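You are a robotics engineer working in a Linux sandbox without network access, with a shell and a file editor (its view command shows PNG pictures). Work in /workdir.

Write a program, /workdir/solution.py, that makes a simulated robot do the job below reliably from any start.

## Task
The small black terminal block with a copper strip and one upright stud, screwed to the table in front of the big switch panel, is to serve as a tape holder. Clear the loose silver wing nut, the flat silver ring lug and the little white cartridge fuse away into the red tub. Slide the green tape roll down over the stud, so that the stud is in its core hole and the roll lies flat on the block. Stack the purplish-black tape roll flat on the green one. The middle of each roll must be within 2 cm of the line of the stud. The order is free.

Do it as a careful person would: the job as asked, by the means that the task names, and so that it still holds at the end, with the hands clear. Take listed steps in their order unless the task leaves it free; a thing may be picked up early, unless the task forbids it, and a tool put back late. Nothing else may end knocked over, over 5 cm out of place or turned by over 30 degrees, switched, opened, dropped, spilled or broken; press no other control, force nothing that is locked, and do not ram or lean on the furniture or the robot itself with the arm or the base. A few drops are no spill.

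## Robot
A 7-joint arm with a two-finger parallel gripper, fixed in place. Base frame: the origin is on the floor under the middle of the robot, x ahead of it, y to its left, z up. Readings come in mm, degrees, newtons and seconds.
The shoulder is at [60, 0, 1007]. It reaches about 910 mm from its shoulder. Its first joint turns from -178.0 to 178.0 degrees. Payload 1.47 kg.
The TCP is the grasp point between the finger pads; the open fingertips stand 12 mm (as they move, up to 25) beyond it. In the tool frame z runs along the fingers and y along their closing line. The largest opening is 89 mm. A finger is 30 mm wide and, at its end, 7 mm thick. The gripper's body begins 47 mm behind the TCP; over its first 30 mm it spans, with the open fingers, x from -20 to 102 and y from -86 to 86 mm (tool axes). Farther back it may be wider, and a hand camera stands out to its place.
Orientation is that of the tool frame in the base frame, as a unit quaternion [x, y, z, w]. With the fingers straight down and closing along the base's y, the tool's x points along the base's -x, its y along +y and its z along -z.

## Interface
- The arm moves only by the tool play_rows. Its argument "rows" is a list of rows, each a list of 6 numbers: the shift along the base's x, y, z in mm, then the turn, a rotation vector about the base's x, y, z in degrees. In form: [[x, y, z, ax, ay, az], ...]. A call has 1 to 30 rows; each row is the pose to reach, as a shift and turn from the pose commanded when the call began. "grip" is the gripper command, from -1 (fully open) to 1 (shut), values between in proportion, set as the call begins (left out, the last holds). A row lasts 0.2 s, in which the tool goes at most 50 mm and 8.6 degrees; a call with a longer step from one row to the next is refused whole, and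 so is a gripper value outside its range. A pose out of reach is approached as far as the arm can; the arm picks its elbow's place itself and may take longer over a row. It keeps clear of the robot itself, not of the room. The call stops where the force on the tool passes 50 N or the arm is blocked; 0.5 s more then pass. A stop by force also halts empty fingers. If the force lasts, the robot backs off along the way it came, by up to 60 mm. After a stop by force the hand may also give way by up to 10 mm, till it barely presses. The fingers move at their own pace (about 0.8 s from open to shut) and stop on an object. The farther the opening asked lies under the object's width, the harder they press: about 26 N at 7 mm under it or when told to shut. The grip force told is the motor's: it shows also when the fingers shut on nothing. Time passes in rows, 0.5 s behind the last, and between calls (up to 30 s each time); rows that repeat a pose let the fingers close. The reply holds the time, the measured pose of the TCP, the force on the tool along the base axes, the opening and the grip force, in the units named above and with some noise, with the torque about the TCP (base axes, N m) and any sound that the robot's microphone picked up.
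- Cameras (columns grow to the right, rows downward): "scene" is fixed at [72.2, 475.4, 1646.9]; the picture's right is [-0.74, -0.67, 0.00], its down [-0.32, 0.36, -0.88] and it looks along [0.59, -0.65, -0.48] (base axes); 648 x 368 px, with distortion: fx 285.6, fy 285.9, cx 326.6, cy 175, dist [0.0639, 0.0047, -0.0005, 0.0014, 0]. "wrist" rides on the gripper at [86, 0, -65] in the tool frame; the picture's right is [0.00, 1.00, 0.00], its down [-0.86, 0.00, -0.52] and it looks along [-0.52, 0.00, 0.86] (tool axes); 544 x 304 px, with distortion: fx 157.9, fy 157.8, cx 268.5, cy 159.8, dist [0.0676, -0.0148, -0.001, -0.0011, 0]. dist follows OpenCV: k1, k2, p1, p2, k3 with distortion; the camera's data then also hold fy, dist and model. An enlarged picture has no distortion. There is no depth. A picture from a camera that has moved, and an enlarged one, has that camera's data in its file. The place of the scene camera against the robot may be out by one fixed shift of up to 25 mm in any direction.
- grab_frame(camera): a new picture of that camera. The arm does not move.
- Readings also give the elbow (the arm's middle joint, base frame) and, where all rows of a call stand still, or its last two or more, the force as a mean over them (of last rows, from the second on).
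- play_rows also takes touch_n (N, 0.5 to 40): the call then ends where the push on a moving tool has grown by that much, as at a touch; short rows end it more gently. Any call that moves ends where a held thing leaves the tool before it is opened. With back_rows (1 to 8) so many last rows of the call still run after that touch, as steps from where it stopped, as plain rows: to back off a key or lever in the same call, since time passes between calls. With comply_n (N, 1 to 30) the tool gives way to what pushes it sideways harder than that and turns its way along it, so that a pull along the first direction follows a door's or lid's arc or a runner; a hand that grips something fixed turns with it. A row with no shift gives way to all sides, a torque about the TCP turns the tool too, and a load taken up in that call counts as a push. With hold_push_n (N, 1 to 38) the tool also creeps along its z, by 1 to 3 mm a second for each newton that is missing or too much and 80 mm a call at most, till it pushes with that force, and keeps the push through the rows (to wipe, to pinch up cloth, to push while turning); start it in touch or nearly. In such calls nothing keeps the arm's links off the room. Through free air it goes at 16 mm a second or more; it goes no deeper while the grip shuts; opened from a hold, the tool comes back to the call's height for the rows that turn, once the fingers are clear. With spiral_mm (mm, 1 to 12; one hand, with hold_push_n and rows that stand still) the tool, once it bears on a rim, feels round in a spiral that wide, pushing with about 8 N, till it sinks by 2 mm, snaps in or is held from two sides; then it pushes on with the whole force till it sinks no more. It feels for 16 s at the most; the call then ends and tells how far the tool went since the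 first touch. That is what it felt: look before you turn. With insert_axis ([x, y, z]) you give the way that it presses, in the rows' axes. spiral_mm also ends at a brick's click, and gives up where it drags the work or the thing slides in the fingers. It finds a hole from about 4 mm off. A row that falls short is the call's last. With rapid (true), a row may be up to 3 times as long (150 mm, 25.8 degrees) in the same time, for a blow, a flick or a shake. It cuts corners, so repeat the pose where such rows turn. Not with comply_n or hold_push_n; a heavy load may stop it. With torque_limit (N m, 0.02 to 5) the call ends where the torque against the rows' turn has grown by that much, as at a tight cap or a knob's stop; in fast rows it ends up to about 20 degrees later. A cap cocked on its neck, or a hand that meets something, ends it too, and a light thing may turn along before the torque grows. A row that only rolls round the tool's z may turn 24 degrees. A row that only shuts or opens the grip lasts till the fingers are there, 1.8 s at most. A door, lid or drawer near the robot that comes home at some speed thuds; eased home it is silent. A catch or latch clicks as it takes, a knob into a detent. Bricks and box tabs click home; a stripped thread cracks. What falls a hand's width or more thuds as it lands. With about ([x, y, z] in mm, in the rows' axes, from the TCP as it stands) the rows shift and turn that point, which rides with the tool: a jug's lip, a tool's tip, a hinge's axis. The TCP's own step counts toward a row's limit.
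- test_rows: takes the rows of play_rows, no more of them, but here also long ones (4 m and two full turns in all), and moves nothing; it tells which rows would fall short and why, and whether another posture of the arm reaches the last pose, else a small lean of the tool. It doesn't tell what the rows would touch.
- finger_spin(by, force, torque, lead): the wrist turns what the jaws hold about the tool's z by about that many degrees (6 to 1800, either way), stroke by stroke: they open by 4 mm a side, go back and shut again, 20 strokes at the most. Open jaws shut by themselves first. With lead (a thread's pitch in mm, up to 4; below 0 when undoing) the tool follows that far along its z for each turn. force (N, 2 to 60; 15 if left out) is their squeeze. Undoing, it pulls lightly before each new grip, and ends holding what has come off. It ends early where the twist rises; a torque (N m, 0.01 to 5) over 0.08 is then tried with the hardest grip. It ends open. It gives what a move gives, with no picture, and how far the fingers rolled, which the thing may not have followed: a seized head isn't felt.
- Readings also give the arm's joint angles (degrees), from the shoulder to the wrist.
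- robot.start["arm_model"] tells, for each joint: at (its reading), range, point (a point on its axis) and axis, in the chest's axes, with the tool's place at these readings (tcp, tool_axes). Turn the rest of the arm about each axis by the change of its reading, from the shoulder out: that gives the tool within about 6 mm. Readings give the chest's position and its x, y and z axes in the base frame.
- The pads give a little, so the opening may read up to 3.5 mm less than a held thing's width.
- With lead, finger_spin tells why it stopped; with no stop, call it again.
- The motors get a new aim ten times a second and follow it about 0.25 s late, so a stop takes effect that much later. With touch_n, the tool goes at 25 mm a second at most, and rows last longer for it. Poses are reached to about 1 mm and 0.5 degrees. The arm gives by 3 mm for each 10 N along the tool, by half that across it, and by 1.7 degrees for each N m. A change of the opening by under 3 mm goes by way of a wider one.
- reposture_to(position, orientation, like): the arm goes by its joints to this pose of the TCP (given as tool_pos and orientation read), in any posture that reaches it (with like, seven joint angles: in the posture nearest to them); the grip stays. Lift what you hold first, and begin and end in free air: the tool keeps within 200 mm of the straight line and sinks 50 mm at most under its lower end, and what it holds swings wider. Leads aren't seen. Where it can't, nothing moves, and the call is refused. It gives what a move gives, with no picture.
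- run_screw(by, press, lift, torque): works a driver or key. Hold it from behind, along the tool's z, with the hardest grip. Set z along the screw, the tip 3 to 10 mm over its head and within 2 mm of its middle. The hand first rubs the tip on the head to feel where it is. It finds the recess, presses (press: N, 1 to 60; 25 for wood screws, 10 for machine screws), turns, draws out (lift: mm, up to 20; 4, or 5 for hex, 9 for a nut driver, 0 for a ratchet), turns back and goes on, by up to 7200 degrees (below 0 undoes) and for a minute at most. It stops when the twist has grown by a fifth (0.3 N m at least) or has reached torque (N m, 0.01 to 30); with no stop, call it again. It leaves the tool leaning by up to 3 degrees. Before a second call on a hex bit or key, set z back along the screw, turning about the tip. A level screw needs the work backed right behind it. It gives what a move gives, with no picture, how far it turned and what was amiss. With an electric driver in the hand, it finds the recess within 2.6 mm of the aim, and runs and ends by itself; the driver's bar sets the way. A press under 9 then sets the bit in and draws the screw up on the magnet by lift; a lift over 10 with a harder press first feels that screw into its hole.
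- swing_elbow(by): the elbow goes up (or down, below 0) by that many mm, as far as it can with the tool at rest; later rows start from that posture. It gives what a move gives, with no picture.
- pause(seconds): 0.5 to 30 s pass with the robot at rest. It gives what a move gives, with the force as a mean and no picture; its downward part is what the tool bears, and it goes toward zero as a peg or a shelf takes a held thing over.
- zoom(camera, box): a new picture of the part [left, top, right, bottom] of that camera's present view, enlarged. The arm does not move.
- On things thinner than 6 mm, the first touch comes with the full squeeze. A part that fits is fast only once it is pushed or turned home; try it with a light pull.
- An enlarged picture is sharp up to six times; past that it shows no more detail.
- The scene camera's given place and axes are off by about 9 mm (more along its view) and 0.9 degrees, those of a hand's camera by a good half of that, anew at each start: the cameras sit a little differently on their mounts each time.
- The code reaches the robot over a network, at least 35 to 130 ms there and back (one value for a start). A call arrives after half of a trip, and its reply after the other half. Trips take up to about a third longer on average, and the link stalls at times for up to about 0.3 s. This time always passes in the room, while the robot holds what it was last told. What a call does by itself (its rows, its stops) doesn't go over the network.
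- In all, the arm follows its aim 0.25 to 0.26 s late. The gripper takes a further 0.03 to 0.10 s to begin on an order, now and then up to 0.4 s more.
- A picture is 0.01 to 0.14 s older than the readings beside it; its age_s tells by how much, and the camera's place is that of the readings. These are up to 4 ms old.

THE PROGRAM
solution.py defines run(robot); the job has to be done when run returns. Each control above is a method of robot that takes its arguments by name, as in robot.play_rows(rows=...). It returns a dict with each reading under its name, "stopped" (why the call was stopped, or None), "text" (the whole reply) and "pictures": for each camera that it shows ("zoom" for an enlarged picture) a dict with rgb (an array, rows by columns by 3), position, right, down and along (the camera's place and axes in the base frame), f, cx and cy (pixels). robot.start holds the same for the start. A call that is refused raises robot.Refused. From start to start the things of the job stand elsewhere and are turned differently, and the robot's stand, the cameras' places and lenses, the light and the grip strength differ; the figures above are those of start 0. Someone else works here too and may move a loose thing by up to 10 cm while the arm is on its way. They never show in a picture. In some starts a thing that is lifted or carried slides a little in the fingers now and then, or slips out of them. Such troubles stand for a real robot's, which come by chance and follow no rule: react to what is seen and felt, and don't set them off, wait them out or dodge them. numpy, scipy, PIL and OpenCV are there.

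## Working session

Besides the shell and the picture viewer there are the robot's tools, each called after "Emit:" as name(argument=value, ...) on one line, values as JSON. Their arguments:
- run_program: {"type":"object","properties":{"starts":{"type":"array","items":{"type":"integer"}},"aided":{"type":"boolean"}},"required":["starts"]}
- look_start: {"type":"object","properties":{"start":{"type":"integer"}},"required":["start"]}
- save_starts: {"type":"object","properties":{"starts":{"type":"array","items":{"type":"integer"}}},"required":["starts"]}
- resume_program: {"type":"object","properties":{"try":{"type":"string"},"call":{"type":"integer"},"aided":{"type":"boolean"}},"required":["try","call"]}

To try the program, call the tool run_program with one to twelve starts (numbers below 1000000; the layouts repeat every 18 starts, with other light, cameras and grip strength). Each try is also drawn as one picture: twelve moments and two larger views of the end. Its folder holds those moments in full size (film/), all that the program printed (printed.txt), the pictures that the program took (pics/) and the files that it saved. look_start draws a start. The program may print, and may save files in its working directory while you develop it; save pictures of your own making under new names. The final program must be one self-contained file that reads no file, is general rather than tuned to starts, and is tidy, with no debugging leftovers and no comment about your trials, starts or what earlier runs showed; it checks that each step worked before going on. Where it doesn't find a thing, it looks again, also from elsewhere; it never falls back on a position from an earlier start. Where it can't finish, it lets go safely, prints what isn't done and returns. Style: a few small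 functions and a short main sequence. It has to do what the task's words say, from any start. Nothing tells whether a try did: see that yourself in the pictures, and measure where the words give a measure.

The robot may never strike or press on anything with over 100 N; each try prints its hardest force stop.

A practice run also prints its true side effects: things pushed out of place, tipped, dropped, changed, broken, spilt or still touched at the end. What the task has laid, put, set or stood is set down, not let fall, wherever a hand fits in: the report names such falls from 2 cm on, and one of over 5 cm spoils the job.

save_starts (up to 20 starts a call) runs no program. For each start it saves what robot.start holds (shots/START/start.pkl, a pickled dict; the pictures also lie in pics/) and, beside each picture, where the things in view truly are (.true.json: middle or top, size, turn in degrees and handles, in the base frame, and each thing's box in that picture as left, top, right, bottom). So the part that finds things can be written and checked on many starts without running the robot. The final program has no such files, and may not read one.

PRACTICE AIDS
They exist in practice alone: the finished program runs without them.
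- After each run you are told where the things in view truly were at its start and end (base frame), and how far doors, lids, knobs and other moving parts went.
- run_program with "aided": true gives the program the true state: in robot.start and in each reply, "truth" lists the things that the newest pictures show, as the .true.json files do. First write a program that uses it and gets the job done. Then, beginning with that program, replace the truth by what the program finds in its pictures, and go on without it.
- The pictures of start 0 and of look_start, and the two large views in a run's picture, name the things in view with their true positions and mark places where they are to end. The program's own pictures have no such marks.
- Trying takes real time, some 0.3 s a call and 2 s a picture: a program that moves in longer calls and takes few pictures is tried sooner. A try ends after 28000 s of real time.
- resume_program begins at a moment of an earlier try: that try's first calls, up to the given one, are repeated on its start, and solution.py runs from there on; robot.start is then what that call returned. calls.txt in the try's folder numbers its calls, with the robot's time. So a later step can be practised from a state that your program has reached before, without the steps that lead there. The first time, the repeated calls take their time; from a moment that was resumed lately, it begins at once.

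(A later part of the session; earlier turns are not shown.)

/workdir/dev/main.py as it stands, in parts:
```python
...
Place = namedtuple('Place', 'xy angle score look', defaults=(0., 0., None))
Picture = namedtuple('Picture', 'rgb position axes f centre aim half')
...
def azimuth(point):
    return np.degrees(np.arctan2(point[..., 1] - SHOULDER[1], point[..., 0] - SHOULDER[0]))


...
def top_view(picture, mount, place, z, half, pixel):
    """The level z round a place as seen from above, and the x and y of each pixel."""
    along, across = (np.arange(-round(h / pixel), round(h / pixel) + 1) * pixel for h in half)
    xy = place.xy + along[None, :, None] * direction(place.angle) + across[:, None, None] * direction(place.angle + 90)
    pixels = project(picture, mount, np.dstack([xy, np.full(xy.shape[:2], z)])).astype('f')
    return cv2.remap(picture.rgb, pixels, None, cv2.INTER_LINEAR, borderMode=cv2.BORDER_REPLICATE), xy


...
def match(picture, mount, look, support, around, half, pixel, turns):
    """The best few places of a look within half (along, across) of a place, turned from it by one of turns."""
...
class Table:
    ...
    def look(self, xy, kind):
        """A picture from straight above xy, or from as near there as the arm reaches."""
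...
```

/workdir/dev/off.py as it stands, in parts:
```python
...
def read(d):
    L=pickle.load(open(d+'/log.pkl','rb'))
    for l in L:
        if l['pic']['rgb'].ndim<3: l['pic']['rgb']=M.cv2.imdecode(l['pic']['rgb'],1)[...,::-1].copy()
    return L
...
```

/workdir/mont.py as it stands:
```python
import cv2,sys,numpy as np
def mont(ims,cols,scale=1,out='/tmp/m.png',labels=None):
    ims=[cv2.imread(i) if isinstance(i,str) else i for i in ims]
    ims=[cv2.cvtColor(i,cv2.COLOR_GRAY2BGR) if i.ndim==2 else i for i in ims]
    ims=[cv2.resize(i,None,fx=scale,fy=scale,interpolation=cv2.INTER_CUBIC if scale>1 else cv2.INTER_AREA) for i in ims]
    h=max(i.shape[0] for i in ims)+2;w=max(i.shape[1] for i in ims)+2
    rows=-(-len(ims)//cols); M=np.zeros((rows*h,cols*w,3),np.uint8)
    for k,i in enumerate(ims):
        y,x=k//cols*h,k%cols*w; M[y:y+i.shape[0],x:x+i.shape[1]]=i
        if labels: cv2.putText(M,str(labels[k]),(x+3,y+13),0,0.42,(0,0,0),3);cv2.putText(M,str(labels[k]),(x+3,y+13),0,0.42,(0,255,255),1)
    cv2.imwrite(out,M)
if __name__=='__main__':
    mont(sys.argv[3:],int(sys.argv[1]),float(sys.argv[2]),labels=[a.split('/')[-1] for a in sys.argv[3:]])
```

Emit:
run_program(starts=[61,62,64,68], aided=true)

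```text
start 61: the program ran to its end; ended at 293 s after 182 calls; force stops 0; side effects: none; picture: runs/033_start61/film.png
truly, at the start (base frame, mm): wing nut middle [625.0, -371.0, 949.0], turned -24.0 degrees; dead cell tub middle [540.0, -248.0, 962.0], turned -41.0 degrees; ring lug middle [519.0, -59.0, 943.0], turned 146.0 degrees; cartridge fuse middle [746.0, -129.0, 943.0], turned 126.0 degrees; insulating tape middle [667.0, -78.0, 949.0], turned -21.0 degrees; terminal post middle [790.0, -50.0, 953.0], turned -90.0 degrees; tape roll middle [500.0, -141.0, 950.0], turned -85.0 degrees
truly, at the end (base frame, mm): wing nut middle [546.0, -264.0, 956.0], turned 48.0 degrees; dead cell tub middle [540.0, -248.0, 962.0], turned -41.0 degrees; ring lug middle [541.0, -243.0, 947.0], turned -136.0 degrees; cartridge fuse middle [541.0, -252.0, 950.0], turned -135.0 degrees; insulating tape middle [792.0, -49.0, 964.0], turned -23.0 degrees; terminal post middle [790.0, -50.0, 953.0], turned -90.0 degrees; tape roll middle [789.0, -50.0, 984.0], turned -70.0 degrees; machine screw middle [772.0, -204.0, 948.0], turned -102.0 degrees; machine screw middle [774.0, -246.0, 948.0], turned -92.0 degrees; screw tray middle [790.0, -230.0, 951.0], turned -90.0 degrees; AA cell middle [767.0, -370.0, 951.0], turned -90.0 degrees; machine screw middle [805.0, -204.0, 948.0], turned -82.0 degrees; machine screw middle [807.0, -246.0, 948.0], turned -72.0 degrees; AA cell middle [790.0, -370.0, 951.0], turned -90.0 degrees; cell tray middle [790.0, -370.0, 951.0], turned -90.0 degrees; AA cell middle [813.0, -370.0, 951.0], turned -90.0 degrees
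truly, parts that move: test key slides from 0 (shut) to 3 (open) mm: -0 at the start, -0 to -0 on the way, -0 at the end; main switch turns from 0 (shut) to 90 (open) degrees: 0 at the start, 0 to 0 on the way, 0 at the end; nav lamp switch turns from -15 (shut) to 15 (open) degrees: -15 at the start, -15 to -15 on the way, -15 at the end; blower switch turns from -15 (shut) to 15 (open) degrees: -15 at the start, -15 to -15 on the way, -15 at the end; top tool cabinet drawer slides from 0 (shut) to 375 (open) mm: 0 at the start, 0 to 0 on the way, 0 at the end
Setback: stopped in row 7: the held thing left the tool; the commanded pose is now the measured one
Setback: stopped in row 3: the held thing left the tool; the commanded pose is now the measured one

start 62: the program ran to its end; ended at 258 s after 150 calls; force stops 0; side effects: none; picture: runs/033_start62/film.png
truly, at the start (base frame, mm): wing nut middle [462.0, -415.0, 949.0], turned -34.0 degrees; dead cell tub middle [438.0, -493.0, 962.0], turned -95.0 degrees; ring lug middle [423.0, -270.0, 943.0], turned 108.0 degrees; cartridge fuse middle [646.0, -36.0, 943.0], turned 162.0 degrees; insulating tape middle [571.0, -41.0, 949.0], turned -67.0 degrees; terminal post middle [740.0, 0.0, 953.0], turned -90.0 degrees; tape roll middle [470.0, -108.0, 950.0], turned 119.0 degrees
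truly, at the end (base frame, mm): wing nut middle [431.0, -493.0, 958.0], turned -4.0 degrees; dead cell tub middle [438.0, -493.0, 962.0], turned -95.0 degrees; ring lug middle [442.0, -494.0, 947.0], turned 176.0 degrees; cartridge fuse middle [438.0, -476.0, 947.0], turned 175.0 degrees; insulating tape middle [740.0, 0.0, 964.0], turned -66.0 degrees; terminal post middle [740.0, 0.0, 953.0], turned -90.0 degrees; tape roll middle [740.0, -1.0, 984.0], turned 133.0 degrees; test key middle [718.0, -480.0, 968.0], slid to -0.0 (shut 0.0, open 3.0); AA cell middle [717.0, -320.0, 951.0], turned -90.0 degrees; cell tester middle [760.0, -460.0, 958.0], turned -90.0 degrees; AA cell middle [740.0, -320.0, 951.0], turned -90.0 degrees; cell tray middle [740.0, -320.0, 951.0], turned -90.0 degrees; AA cell middle [763.0, -320.0, 951.0], turned -90.0 degrees; minus contact middle [795.0, -432.0, 969.0], slid to -0.0 (shut 0.0, open 4.0)
truly, parts that move: test key slides from 0 (shut) to 3 (open) mm: -0 at the start, -0 to -0 on the way, -0 at the end; main switch turns from 0 (shut) to 90 (open) degrees: 0 at the start, 0 to 0 on the way, 0 at the end; nav lamp switch turns from -15 (shut) to 15 (open) degrees: -15 at the start, -15 to -15 on the way, -15 at the end; blower switch turns from -15 (shut) to 15 (open) degrees: -15 at the start, -15 to -15 on the way, -15 at the end; top tool cabinet drawer slides from 0 (shut) to 375 (open) mm: 0 at the start, 0 to 0 on the way, 0 at the end; minus contact slides from 0 (shut) to 4 (open) mm: -0 at the start, -0 to -0 on the way, -0 at the end

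start 64: the program ran to its end; ended at 252 s after 149 calls; force stops 0; side effects: none; picture: runs/033_start64/film.png
truly, at the start (base frame, mm): wing nut middle [502.0, 346.0, 949.0], turned -52.0 degrees; dead cell tub middle [618.0, -47.0, 962.0], turned -122.0 degrees; ring lug middle [407.0, 95.0, 943.0], turned -177.0 degrees; cartridge fuse middle [467.0, 402.0, 943.0], turned 153.0 degrees; insulating tape middle [385.0, 327.0, 949.0], turned 168.0 degrees; terminal post middle [488.0, 488.0, 953.0], turned -45.0 degrees; tape roll middle [619.0, 165.0, 950.0], turned -135.0 degrees; machine screw middle [584.0, 366.0, 948.0], turned -57.0 degrees; machine screw middle [616.0, 338.0, 948.0], turned -47.0 degrees; machine screw middle [607.0, 390.0, 948.0], turned -37.0 degrees; screw tray middle [615.0, 361.0, 951.0], turned -45.0 degrees; machine screw middle [638.0, 362.0, 948.0], turned -27.0 degrees
truly, at the end (base frame, mm): wing nut middle [613.0, -30.0, 952.0], turned -32.0 degrees; dead cell tub middle [619.0, -45.0, 962.0], turned -123.0 degrees; ring lug middle [623.0, -51.0, 947.0], turned 149.0 degrees; cartridge fuse middle [617.0, -47.0, 953.0], turned 150.0 degrees; insulating tape middle [488.0, 488.0, 964.0], turned 166.0 degrees; terminal post middle [488.0, 488.0, 953.0], turned -45.0 degrees; tape roll middle [488.0, 488.0, 984.0], turned -106.0 degrees; test key middle [812.0, 133.0, 968.0], slid to -0.0 (shut 0.0, open 3.0); AA cell middle [698.0, 245.0, 951.0], turned -45.0 degrees; AA cell middle [714.0, 262.0, 951.0], turned -45.0 degrees; cell tray middle [714.0, 262.0, 951.0], turned -45.0 degrees; cell tester middle [827.0, 177.0, 958.0], turned -45.0 degrees; AA cell middle [730.0, 278.0, 951.0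], turned -45.0 degrees; minus contact middle [832.0, 221.0, 969.0], slid to -0.0 (shut 0.0, open 4.0)
truly, parts that move: test key slides from 0 (shut) to 3 (open) mm: -0 at the start, -0 to -0 on the way, -0 at the end; plus contact slides from 0 (shut) to 0 (open) mm: -0 at the start, -0 to -0 on the way, -0 at the end; minus contact slides from 0 (shut) to 4 (open) mm: -0 at the start, -0 to -0 on the way, -0 at the end; blower switch turns from -15 (shut) to 15 (open) degrees: -15 at the start, -15 to -15 on the way, -15 at the end; main switch turns from 0 (shut) to 90 (open) degrees: 0 at the start, 0 to 0 on the way, 0 at the end; nav lamp switch turns from -15 (shut) to 15 (open) degrees: -15 at the start, -15 to -15 on the way, -15 at the end

start 68: the program ran to its end; ended at 343 s after 225 calls; force stops 0; side effects: none; picture: runs/033_start68/film.png
truly, at the start (base frame, mm): wing nut middle [434.0, 96.0, 949.0], turned -70.0 degrees; dead cell tub middle [388.0, 305.0, 962.0], turned -105.0 degrees; ring lug middle [304.0, 510.0, 943.0], turned 120.0 degrees; cartridge fuse middle [489.0, 543.0, 943.0], turned -144.0 degrees; insulating tape middle [290.0, 368.0, 949.0], turned 49.0 degrees; terminal post middle [382.0, 523.0, 953.0], turned -45.0 degrees; tape roll middle [136.0, 301.0, 950.0], turned -44.0 degrees; AA cell middle [592.0, 281.0, 951.0], turned -45.0 degrees; AA cell middle [608.0, 297.0, 951.0], turned -45.0 degrees; machine screw middle [509.0, 374.0, 948.0], turned -47.0 degrees; cell tray middle [608.0, 297.0, 951.0], turned -45.0 degrees; machine screw middle [478.0, 402.0, 948.0], turned -57.0 degrees; test key middle [706.0, 169.0, 968.0], slid to -0.0 (shut 0.0, open 3.0)
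truly, at the end (base frame, mm): wing nut middle [373.0, 313.0, 958.0], turned -19.0 degrees; dead cell tub middle [388.0, 305.0, 962.0], turned -105.0 degrees; ring lug middle [378.0, 305.0, 947.0], turned -15.0 degrees; cartridge fuse middle [394.0, 315.0, 947.0], turned 175.0 degrees; insulating tape middle [382.0, 524.0, 964.0], turned 49.0 degrees; terminal post middle [382.0, 523.0, 953.0], turned -45.0 degrees; tape roll middle [381.0, 523.0, 984.0], turned -63.0 degrees; machine screw middle [478.0, 402.0, 948.0], turned -57.0 degrees; machine screw middle [509.0, 374.0, 948.0], turned -47.0 degrees; screw tray middle [509.0, 396.0, 951.0], turned -45.0 degrees; machine screw middle [501.0, 425.0, 948.0], turned -37.0 degrees; machine screw middle [532.0, 398.0, 948.0], turned -27.0 degrees; AA cell middle [592.0, 281.0, 951.0], turned -45.0 degrees; AA cell middle [608.0, 297.0, 951.0], turned -45.0 degrees; cell tray middle [608.0, 297.0, 951.0], turned -45.0 degrees; AA cell middle [624.0, 313.0, 951.0], turned -45.0 degrees
truly, parts that move: test key slides from 0 (shut) to 3 (open) mm: -0 at the start, -0 to -0 on the way, -0 at the end; plus contact slides from 0 (shut) to 0 (open) mm: -0 at the start, -0 to -0 on the way, -0 at the end; minus contact slides from 0 (shut) to 4 (open) mm: -0 at the start, -0 to -0 on the way, -0 at the end; main switch turns from 0 (shut) to 90 (open) degrees: 0 at the start, 0 to 0 on the way, 0 at the end; nav lamp switch turns from -15 (shut) to 15 (open) degrees: -15 at the start, -15 to -15 on the way, -15 at the end; blower switch turns from -15 (shut) to 15 (open) degrees: -15 at the start, -15 to -15 on the way, -15 at the end
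Setback: the fingers did not get hold of the wing nut
Setback: the purple roll is off the line of the stud
```

```bash
cd /workdir; python3 dev/summ.py runs/033_start*
```

```text
== 033_start61
   !! call 101 stopped in row 7: the held thing left the tool; the commanded pose is now the me [642.2, -378.7, 1025.9]
   Setback: stopped in row 7: the held thing left the tool; the commanded pose is now the measured one
   !! call 136 stopped in row 3: the held thing left the tool; the commanded pose is now the me [781.3, -50.9, 1030.9]
   Setback: stopped in row 3: the held thing left the tool; the commanded pose is now the measured one
   sight bloc .79/.45 tub .77/.29 gree .88/.19 purp .88/.32 lug .79/.41 fuse .72/.53 nut .67/.42
   close termin 0.80/4.1 tub 0.90/0.6 ring l 0.90/0.3 fuse 0.81/0.7 wing n 0.90/0.6 green  0.75/1.5 purple 0.70/0.8
   feel max 1.5 changed 0 2217 0 842 0 0 2164 | ring(-26,15,0) tub(76,15,0) fuse(-43,15,0) tub(75,15,0) wing(7,15,0) wing(7,15,0) tub(74,15,0) gree(-3,20,0) gree(4,20,0 c1.2) purp(-2,20,0)
== 033_start62
   sight bloc .81/.43 tub .79/.38 gree .89/.20 purp .87/.37 lug .87/.50 fuse .77/.38 nut .70/.52
   close termin 0.78/5.8 tub 0.83/0.5 ring l 0.88/0.4 fuse 0.79/0.3 wing n 0.88/0.1 green  0.88/0.5 purple 0.70/0.6
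   feel max 0.8 changed 0 2286 0 1098 0 639 | ring(-34,15,0) tub(48,15,0) fuse(-13,15,0) tub(47,15,0) wing(11,15,0) tub(46,15,0) gree(5,10,0) purp(5,10,0)
== 033_start64
   sight bloc .70/.49 tub .73/.41 gree .90/.22 purp .78/.40 lug .78/.44 fuse .81/.50 nut .73/.42
   close termin 0.78/2.5 tub 0.81/0.7 ring l 0.86/0.4 fuse 0.75/0.2 wing n 0.87/0.4 green  0.88/0.7 purple 0.73/0.7
   feel max 0.8 changed 0 2431 0 923 0 2465 | ring(-12,15,0) tub(-27,15,0) fuse(-71,15,0) tub(-25,15,0) wing(-87,-15,0) tub(-25,-15,0) gree(5,10,0) purp(4,10,0)
== 033_start68
   Setback: the fingers did not get hold of the wing nut
   [161 p38] inspect purple roll [381.5 522.8] -> None  None
   Setback: the purple roll is off the line of the stud
   [166 p39] inspect purple roll [381.5 522.8] -> None  None
   [168 p40] inspect purple roll [383.2 524. ] -> None  None
   [172 p42] inspect purple roll [386.6 524.8] -> None  None
   sight bloc .73/.46 tub .83/.31 gree .90/.20 purp .79/.39 lug .75/.42 fuse .70/.43 nut .59/.39
   close termin 0.76/8.6 tub 0.90/0.6 ring l 0.85/0.4 fuse 0.72/0.3 wing n 0.86/0.4 green  0.88/0.7 purple 0.52/1.0
   feel max 2.0 changed 0 2261 0 1851 0 0 1973 | ring(53,15,0) tub(-56,15,0) fuse(-16,15,0) tub(-58,15,0) wing(-81,-15,0) wing(-63,-15,0) tub(-57,-15,0) gree(2,10,0) purp(4,10,0) purp(2,10,0)
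```

```bash
cd /workdir; grep -E "purple|green|Setback" runs/033_start68/trace.txt | tail -14 | cut -c1-150; grep -A8 "call 136" runs/033_start61/trace.txt | cut -c1-150; cd dev; cat > tp.py <<'E'
from off import *
ims=[];lab=[]
for f in sorted(glob.glob('../runs/0[23]*_start*/log.pkl')):
    L=read(f[:-8]); seen=0
    for i,l in enumerate(L):
        T={x['name']:x for x in l['truth'] or []}; r=T.get('tape roll')
        if l.get('thing')=='purple roll' and r and r['centre'][2]>975 and l['pic']['half']<100 and seen<1+2*('033_start68' in f):
            p=M.Picture(**l['pic']); c=M.Place(np.array(r['centre'][:2]),M.azimuth(p.aim)); seen+=1
            b=M.match(p,l['mount'],M.PURPLE_ROLL,l['z']+33.5,c,(3,3),.6,[0])[0]
            ims.append(M.top_view(p,l['mount'],c,l['z']+53.5,(45,45),.6)[0][...,::-1].copy()); lab.append('%s %.2f'%(f.split('/')[2][-2:],b.score+b.look.sure))
mont(ims,8,1,labels=lab)
E
python3 tp.py
```

```text
  [143 p35] inspect green roll [381.5 522.8] -> ('0.88', '[383.2 523.2]', 58) err [0.2 0.2] 0 z964.0 tilt0 
  [145 p36] inspect green roll [381.5 522.8] -> ('0.88', '[383.2 523.1]', 58) err [0.2 0.1] 0 z964.0 tilt0 
  [147 p37] inspect purple roll [136.3 302.1] -> ('0.90', '[136.5 300.1]', 76) err [ 0.5 -0.9] -0 z950.0 tilt0 
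  choose purple roll [136.5 300.1 945.3] hpr [ 80.  10. 180.] az 76 cost 2.0 crowd 0.0
  [161 p38] inspect purple roll [381.5 522.8] -> None  None
Setback: the purple roll is off the line of the stud
  [166 p39] inspect purple roll [381.5 522.8] -> None  None
  [168 p40] inspect purple roll [383.2 524. ] -> None  None
  sight 1 purple roll 0.53 [386.6 524.8] err [3.6 0.8] 0 z984.0 tilt0 next 0.21 [529.8 280.8]
  [172 p42] inspect purple roll [386.6 524.8] -> None  None
  sight 14 purple roll 0.52 [379.6 524.9] err [-3.4  0.9] 0 z984.0 tilt0 next 0.36 [366.2 313.1]
  [206 p57] inspect purple roll [379.6 524.9] -> ('0.52', '[383.4 524.1]', 59) err [0.4 0.1] -0 z984.0 tilt0 
  choose purple roll [383.4 524.1 978.8] hpr [ 60.  10. 180.] az 58 cost 2.0 crowd 0.0
  [221 p58] inspect purple roll [381.5 522.8] -> ('0.53', '[381.  523.1]', 58) err [-0.   0.1] 0 z984.0 tilt0 
   !! call 136 stopped in row 3: the held thing left the tool; the commanded pose is now the me [781.3, -50.9, 1030.9]
Setback: stopped in row 3: the held thing left the tool; the commanded pose is now the measured one
  shut 0.0 16.9 [ 781.3  -50.9 1030.9]
  [143 p36] inspect green roll [789.6 -50.1] -> ('0.75', '[774.7 -47.8]', -4) err [-1.3 -0.8] 0 z964.0 tilt18 
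  [145 p37] inspect green roll [774.7 -47.8] -> ('0.75', '[774.8 -47.2]', -4) err [-1.2 -0.2] 0 z964.0 tilt18 
  choose green roll [774.8 -47.2 962.5] hpr [  0.  20. 180.] az -4 cost 4.0 crowd 1.2
  [149] feel 0.1 [0.4 0.7 0.1] w 81.7
  shut 60.7 20.6 [768.1 -46.6 982.7]
  [155] feel 13.0 [-1.   0.1 13. ] w 60.7
```

View /tmp/m.png

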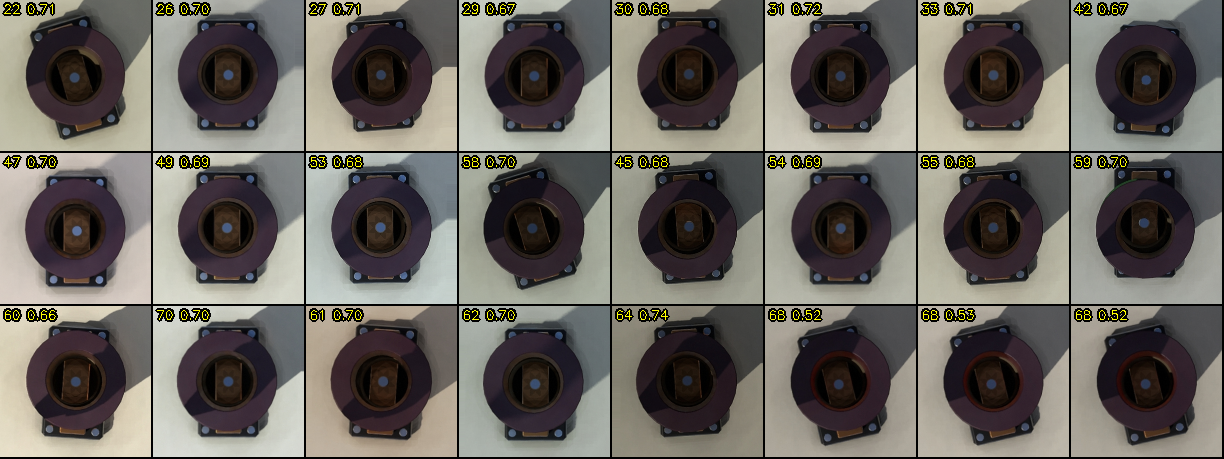

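```bash
cd /workdir; ls; ls dev; wc dev/main.py; sed -n 1,330p dev/main.py
```

```text
dev
mont.py
pics
runs
shots
solution.py
start0
tab.py
tab2.py
tab3.py
E.pkl
base.py
cal1.py
cal2.py
cal3.py
cal4.py
e1.py
e2.py
e3.py
e4.py
ev1.py
ev2.py
ev3.py
ev4.py
ev5.py
ev6.py
fv.py
hooks.py
main.py
main_v1.py
main_v2.py
main_v3.py
mean.py
off.py
opt1.py
opt2.py
opt3.py
opt4.py
opt5.py
pv.py
sh.py
side.py
summ.py
t_data.py
t_drop.py
t_pic.py
tm.py
tp.py
tr.py
tt.py
tt2.py
tt3.py
tt4.py
tt5.py
tt6.py
tv.py
v1.py
v2.py
v3.py
v4.py
v5.py
vis.py
  724  4562 36561 dev/main.py
"""Clears three loose parts into the red tub and stacks two tape rolls over the terminal stud.

Lengths are in mm and angles in degrees. Everything is found with the wrist camera, by matching
drawings of the things against pictures that are redrawn as seen from straight above.
"""
from collections import namedtuple
from itertools import product

import cv2
import numpy as np
from scipy.optimize import least_squares
from scipy.spatial.transform import Rotation

UP = np.array([0., 0., 1.])
SHOULDER = np.array([60., 0., 1007.])
OPEN = 89.
TABLE_HEIGHT = 940.                     # a first guess, corrected by touch
CARRY = 62.                             # height of the fingertips over the table in transit
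CLOSE, WIDE = (190., 65.), (340., 185.)     # kinds of picture: the camera's height, and half the span shown
TRIES, ROUNDS = 4, 2


class Setback(Exception):
    """A step went wrong in a way that another try may cure."""


# ---------------------------------------------------------------- the things

def box(length, width, corner=0., at=0.):
    """Shapes are functions that give the signed distance from their edge."""
    def distance(x, y):
        a, b = abs(x - at) - length / 2 + corner, abs(y) - width / 2 + corner
        return np.hypot(a.clip(0), b.clip(0)) + np.maximum(a, b).clip(None, 0) - corner
    return distance


def disc(diameter, at=0.):
    return box(diameter, diameter, diameter / 2, at)


def area(left, right, front, back):
    return lambda x, y: box(right - left, back - front, at=(left + right) / 2)(x, y - (front + back) / 2)


def hexagon(flats):
    return lambda x, y: np.maximum(abs(x), abs(x) / 2 + abs(y) * .866) - flats / 2


def winged_hub(x, y):
    """The wing nut from the side."""
    wings = box(17, 6.2, at=13)(abs(x) * .77 + y * .64, y * .77 - abs(x) * .64 + 3.8)
    return np.minimum(wings, box(14.4, 8)(x, y - 2))


# The bench, measured from the block as the robot sees it: the free table top, and fixtures with their heights.
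TABLE_TOP = area(-100, 900, -352, 120)
PANEL, SWITCHES = area(-100, 900, 120, 300), area(-100, 900, 150, 300)
TRAYS, TOOLS = area(127, 900, -45, 45), area(405, 900, -62, 300)
FIXTURES = (PANEL, 73), (SWITCHES, 100), (TRAYS, 22), (TOOLS, 35)

BARE, SHADE, BLACK, WHITE = (125, 125, 125), (85, 85, 85), (22, 22, 24), (212, 216, 234)
SILVER, CHROME, COPPER, RED = (92, 110, 145), (108, 126, 163), (92, 68, 50), (90, 20, 25)
GREEN, CARD, PURPLE, SOOT = (55, 115, 70), (168, 150, 128), (63, 46, 63), (40, 40, 42)

# Mixes of red, green and blue. Silver looks blue, and so does shade, which a little brightness in the mix cancels.
BRIGHTNESS, BLUENESS, GREENNESS, REDNESS = (1 / 3, 1 / 3, 1 / 3), (-.95, .05, 1.05), (-1, 2, -1), (1, -1, 0)
HUE, BLUE, LIGHT, GLEAM = (BLUENESS, GREENNESS), (BLUENESS,), (BRIGHTNESS,), ((0, 0, 1),)

# size: length, width, height; face: height of the drawing; period: turn after which it looks the same;
# sure: least correlation of a true match; tones: what is correlated; drawing: shapes and colours in painting order
Thing = namedtuple('Thing', 'name size face period sure tones drawing')
LUG = Thing('ring lug', (45, 18, 6), 3, 360, .62, (HUE,),
            ((disc(18.4, -13.3), SILVER), (box(19, 9.6, at=3), SILVER), (box(11, 6, at=17), SILVER),
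             (disc(9, -13.3), SHADE)))
FUSE = Thing('fuse', (40, 7, 7), 4, 180, .57, (HUE, LIGHT), ((box(39, 6, 1.5), CHROME), (box(22.6, 6), WHITE)))
NUT = Thing('wing nut', (42, 16, 18), 11, 60, .68, (HUE, LIGHT), ((hexagon(14.4), SILVER), (hexagon(8.4), BLACK)))
TUB = Thing('tub', (85, 50, 45), 45, 180, .55, (HUE,), ((box(85, 50, 7), RED),))
BLOCK = Thing('terminal block', (90, 50, 14.5), 12, 180, .55, (HUE, LIGHT),
              ((box(90, 50, 3), BLACK), (box(83, 20), COPPER), (disc(8), SILVER)))
STUD = Thing('stud', (8, 8, 26), 26, 1, .5, (GLEAM,), ((disc(8), WHITE),))
GREEN_ROLL = Thing('green roll', (62, 62, 19), 19, 1, .55, (HUE,),
                   ((disc(62), GREEN), (disc(40.6), CARD), (disc(34.4), SHADE)))
PURPLE_ROLL = Thing('purple roll', (60, 60, 20), 20, 1, .52, (HUE,), ((disc(60), PURPLE), (disc(35.4), SOOT)))
PARTS, ROLLS = (LUG, FUSE, NUT), (GREEN_ROLL, PURPLE_ROLL)

# How parts look that have fallen over.
LUG_ON_EDGE = Thing('ring lug', (45, 6, 18), 10, 180, .55, (BLUE,), ((box(42, 3.6), SILVER),))
NUT_ON_SIDE = Thing('wing nut', (42, 20, 16), 6, 360, .48, (BLUE,), ((winged_hub, SILVER),))
NUT_ANY_WAY_UP = Thing('wing nut', (42, 16, 18), 14, 180, .57, (BLUE,),
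                       ((box(36, 3), SILVER), (hexagon(14.4), SILVER), (hexagon(9), BARE)))
FALLEN = {LUG: [LUG_ON_EDGE], NUT: [NUT_ON_SIDE, NUT_ANY_WAY_UP]}

# Parts are gripped where they are narrow, so that the fingers fit into the tub.
# gap: height of the fingertips over the table; pitches: how the hand may lean; spots: places along the part, with
# their costs; lead: how far the middle of the pads lies past the spot, so that their low corners come to it
Grip = namedtuple('Grip', 'width gap pitches spots lead', defaults=(None, None))
LEANS = -20, -15, 15, 20, 25, 30, 35
GRIPS = {LUG: Grip(6.4, 0, LEANS, {19: 0, 2: 12}, 10), FUSE: Grip(7, 0, LEANS, {0: 0, -10: 1, 10: 1}, 10),
         NUT: Grip(3, 0, LEANS, {-25: 0, 25: 0}, 0), NUT_ANY_WAY_UP: Grip(3, 0, LEANS, {-25: 0, 25: 0}, 0),
         LUG_ON_EDGE: Grip(3, 0, LEANS, {0: 0, -10: 1, 10: 1}, 5), NUT_ON_SIDE: Grip(8, 4, (30, 35), {0: 0}, 12),
         GREEN_ROLL: Grip(62, 3, range(10, 31, 5)), PURPLE_ROLL: Grip(60, 3, range(10, 31, 5))}

# score: by how much the match is better than it has to be; look: the drawing that matched
Place = namedtuple('Place', 'xy angle score look', defaults=(0., 0., None))
Picture = namedtuple('Picture', 'rgb position axes f centre aim half')
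Hold = namedtuple('Hold', 'thing position rotation opening ends')


# ---------------------------------------------------------------- geometry

def direction(angle):
    return np.stack([np.cos(np.radians(angle)), np.sin(np.radians(angle))], -1)


def azimuth(point):
    return np.degrees(np.arctan2(point[..., 1] - SHOULDER[1], point[..., 0] - SHOULDER[0]))


def in_frame(points, place):
    """The x and y of points along and across a thing that lies at that place."""
    offset = points[..., :2] - place.xy
    return offset @ direction(place.angle), offset @ direction(place.angle + 90)


def attitude(heading, pitch=0., roll=0.):
    """Fingers down with the camera towards heading; pitch swings the fingertips that way."""
    angles = np.stack(np.broadcast_arrays(heading, -pitch, 180 + roll), -1)
    return Rotation.from_euler('ZYX', angles, degrees=True)


def heading_of(rotation):
    return rotation.as_euler('ZYX', degrees=True)[..., 0]


def to_polar(position, rotation):
    """A pose as radius, azimuth, height, and its lean and heading against the outward direction."""
    outward = azimuth(position)
    angles = (attitude(outward).inv() * rotation).as_euler('XYZ', degrees=True)
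    return np.r_[np.linalg.norm((position - SHOULDER)[:2]), outward, position[2], angles]


def from_polar(poses):
    positions = np.c_[SHOULDER[:2] + poses[:, :1] * direction(poses[:, 1]), poses[:, 2]]
    return positions, attitude(poses[:, 1]) * Rotation.from_euler('XYZ', poses[:, 3:], degrees=True)


def in_reach(position, rotation):
    """Whether the arm gets its wrist to where this pose of the tool needs it."""
    axis = rotation.apply(UP)
    wrist = position - 247 * axis - SHOULDER
    along = (wrist * axis).sum(-1)
    across = np.linalg.norm(np.cross(wrist, axis), axis=-1)
    return np.hypot(along, across - 76) < 632


# ---------------------------------------------------------------- pictures

def project(picture, mount, points):
    """Pixels of points; mount is the camera's shift and turn from its nominal seat."""
    axes = picture.axes @ Rotation.from_rotvec(mount[3:], degrees=True).as_matrix()
    rays = (points - picture.position - picture.axes @ mount[:3]) @ axes
    return rays[..., :2] / rays[..., 2:] * picture.f + picture.centre


def top_view(picture, mount, place, z, half, pixel):
    """The level z round a place as seen from above, and the x and y of each pixel."""
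    along, across = (np.arange(-round(h / pixel), round(h / pixel) + 1) * pixel for h in half)
    xy = place.xy + along[None, :, None] * direction(place.angle) + across[:, None, None] * direction(place.angle + 90)
    pixels = project(picture, mount, np.dstack([xy, np.full(xy.shape[:2], z)])).astype('f')
    return cv2.remap(picture.rgb, pixels, None, cv2.INTER_LINEAR, borderMode=cv2.BORDER_REPLICATE), xy


def tone(rgb, mix):
    """A mix of log colours, in which light and colour cast are only an offset."""
    return np.log(rgb.astype('f') + 12) @ np.float32(mix)


def draw(thing, angle, pixel, radius, margin):
    """The thing's drawing on bare table, and weights that cover its edges and a margin round them."""
    steps = np.arange(-round(radius / pixel), round(radius / pixel) + 1) * pixel
    x, y = in_frame(np.dstack(np.meshgrid(steps, steps)), Place(0, angle))
    rgb, weights = np.full(x.shape + (3,), BARE, float), 0
    for shape, colour in thing.drawing:
        distance = shape(x, y)
        rgb += np.clip(.5 - distance / max(pixel, .8), 0, 1)[..., None] * (colour - rgb)
        weights = np.maximum(weights, (distance > -7) * (1. * (distance < 0) + (distance < margin)))
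    return rgb, (weights / weights.sum()).astype('f')


def correlation(rgb, drawing, weights, mixes):
    """Weighted normalised correlation in some tones, damped where the picture has far less contrast."""
    def mean(values, kernel):
        return cv2.matchTemplate(values, kernel, cv2.TM_CCORR)
    shared = contrast = spread = 0
    for mix in mixes:
        image, pattern = tone(rgb, mix), tone(drawing, mix)
        pattern -= (pattern * weights).sum()
        shared += mean(image, pattern * weights)
        contrast += (pattern ** 2 * weights).sum()
        spread += (mean(image ** 2, weights) - mean(image, weights) ** 2).clip(0)
    return shared / np.sqrt(contrast * (spread + contrast / 16))


def match(picture, mount, look, support, around, half, pixel, turns):
    """The best few places of a look within half (along, across) of a place, turned from it by one of turns."""
    margin = 2 + look.size[1] / 12
    radius = np.hypot(*look.size[:2]) / 2 + margin
    rgb, xy = top_view(picture, mount, around, support + look.face, np.add(half, radius), pixel)
    scores = []
    for turn in turns:
        drawing, weights = draw(look, turn, pixel, radius, margin)
        scores.append(np.mean([correlation(rgb, drawing, weights, mixes) for mixes in look.tones], 0) - look.sure)
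    best, angles = np.max(scores, 0), around.angle + np.take(turns, np.argmax(scores, 0))
    xy = xy[len(weights) // 2:, len(weights) // 2:]
    peaks = map(tuple, np.argwhere(best == cv2.dilate(best, np.ones((21, 21)))))
    return [Place(xy[peak], angles[peak], best[peak], look) for peak in sorted(peaks, key=lambda at: -best[at])[:8]]


def refine(picture, mount, support, place):
    """The exact place near a rough one. The nut is found by its hub, and its wings tell how it is turned."""
    pixel, turns = (.6, [0]) if place.look in ROLLS else (.35 if place.look.size[1] < 30 else .6, range(-8, 9, 2))
    place = match(picture, mount, place.look, support, place, (3, 3), pixel, turns)[0]
    if place.look is NUT:
        wings = match(picture, mount, NUT_ANY_WAY_UP, support, place, (1, 1), .5, range(0, 180, 4))[0]
        return place._replace(angle=wings.angle)
    return place


def changed(floor, earlier):
    """Whether two maps of the tub's floor differ by a part, whichever way round they lie."""
    return min((abs(floor - other) > .35).sum() for other in (earlier, earlier[::-1, ::-1])) > 170


# ---------------------------------------------------------------- the arm

class Arm:
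    """Moves the tool and takes pictures with the camera on it."""

    def __init__(self, robot):
        self.robot, self.reading, self.lens = robot, robot.start, robot.start['pictures']['wrist']
        self.camera_seat = self.rotation.inv().apply(self.lens['position'] - self.position)
        self.camera_axes = self.rotation.inv().as_matrix() @ self.axes(self.lens)
        self.aim = self.position                # the position last commanded, from which rows count
        self.hold = None

    position = property(lambda self: np.array(self.reading['tool_pos']))
    rotation = property(lambda self: Rotation.from_quat(self.reading['orientation']))
    opening = property(lambda self: self.reading['gripper_width'])

    @staticmethod
    def axes(picture):
        return np.column_stack([picture['right'], picture['down'], picture['along']])

    def unwind(self, z):
        """Takes the posture with the camera outwards, in which the wrist can turn far both ways."""
        heading = float(azimuth(self.position))
        position = [*(SHOULDER[:2] + 380 * direction(heading)), z]
        self.reading = self.robot.reposture_to(position=position, orientation=list(attitude(heading, 20).as_quat()),
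                                               like=[heading, 0, 0, 90, 0, 90, 0])
        self.aim = self.position

    def move(self, position, rotation=None, step=40., **guard):
        """Goes to a pose along an arc round the shoulder. A guarded move may end early, at a touch."""
        start = to_polar(self.aim, self.rotation)
        end = to_polar(position, self.rotation if rotation is None else rotation)
        out, swing, up, *turn = abs(end - start)
        way = np.linalg.norm([out, np.radians(swing) * max(start[0], end[0]), up])
        count = int(max(way / step, (swing + np.linalg.norm(turn)) / 7)) + 1
        path = np.vstack([np.linspace(start, end, count + 1)[1:], end])
        for leg in np.array_split(path, len(path) // 26 + 1):
            positions, rotations = from_polar(leg)
            rows = np.hstack([positions - self.aim, (rotations * self.rotation.inv()).as_rotvec(degrees=True)])
            self.reading = self.robot.play_rows(rows=rows.tolist(), **guard)
            stopped, short = self.reading['stopped'], np.linalg.norm(self.position - positions[-1]) > 9
            slow = step < 20                    # only slow moves end just where they are commanded to
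            self.aim = self.position if stopped or short or slow else positions[-1]
            if stopped and guard and 'left the tool' not in stopped:
                return
            if stopped or short:
                raise Setback(stopped or 'a pose is out of reach')

    def feel_down(self, position):
        """Creeps down to a position or a touch before it, and tells how far above the position it ended."""
        self.move(position, step=2.5, touch_n=3)
        return self.position[2] - position[2]

    def grip(self, opening):
        self.reading = self.robot.play_rows(rows=[[0] * 6], grip=float(np.clip(1 - 2 * opening / OPEN, -1, 1)))

    def photograph(self, camera, rotation, target, half):
        """Brings the camera to a place and enlarges what lies within half of the target."""
        if abs((self.reading['elbow'] - SHOULDER)[:2] @ direction(azimuth(self.position) + 90)) > 70:
            self.reading = self.robot.swing_elbow(by=300)
        self.move(camera - rotation.apply(self.camera_seat), rotation)
        centre = self.lens['cx'], self.lens['cy']
        plan = Picture(None, camera, rotation.as_matrix() @ self.camera_axes, self.lens['f'], centre, None, None)
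        forward = half * np.r_[direction(heading_of(rotation)), 0]
        ends = project(plan, np.zeros(6), np.array([target + forward, target - forward]))
        middle, size = ends.mean(0), np.ptp(ends[:, 1]) / 2
        frame = np.clip([middle - size, middle + size], 0, self.lens['rgb'].shape[1::-1])
        shot = self.robot.zoom(camera='wrist', box=frame.ravel().tolist())['pictures']['zoom']
        seat = self.axes(shot) @ self.camera_axes.T @ self.camera_seat
        return Picture(shot['rgb'], self.position + seat, self.axes(shot), shot['f'], (shot['cx'], shot['cy']),
                       target[:2], half)


# ---------------------------------------------------------------- finding things

class Table:
    """The table's height, the places of the things on it, and the ways to find them."""

    def __init__(self, arm):
        self.arm, self.z, self.mount = arm, TABLE_HEIGHT, np.zeros(6)
        self.places = {}
        self.picture, self.surveys = None, 0    # the last close picture; how many surveys were made
        self.floor_before = {}                  # the tub's floor before the latest part was brought
        self.handled = set()                    # things that the fingers have been at
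        self.misses = []                        # where fingers came down and got no hold

    def distance(self, thing, points):
        """How far points lie outside a thing's outline."""
        length, width, _ = thing.size
        return box(length, width, width / 2 if thing in ROLLS else 3)(*in_frame(points, self.places[thing]))

    def from_block(self, points):
        """How far points lie to the right of the block and behind it, as seen from the robot."""
        block = self.places[BLOCK]
        return np.multiply(in_frame(points, block), -np.sign(in_frame(SHOULDER, block)[1]))

    def covers(self, xy):
```

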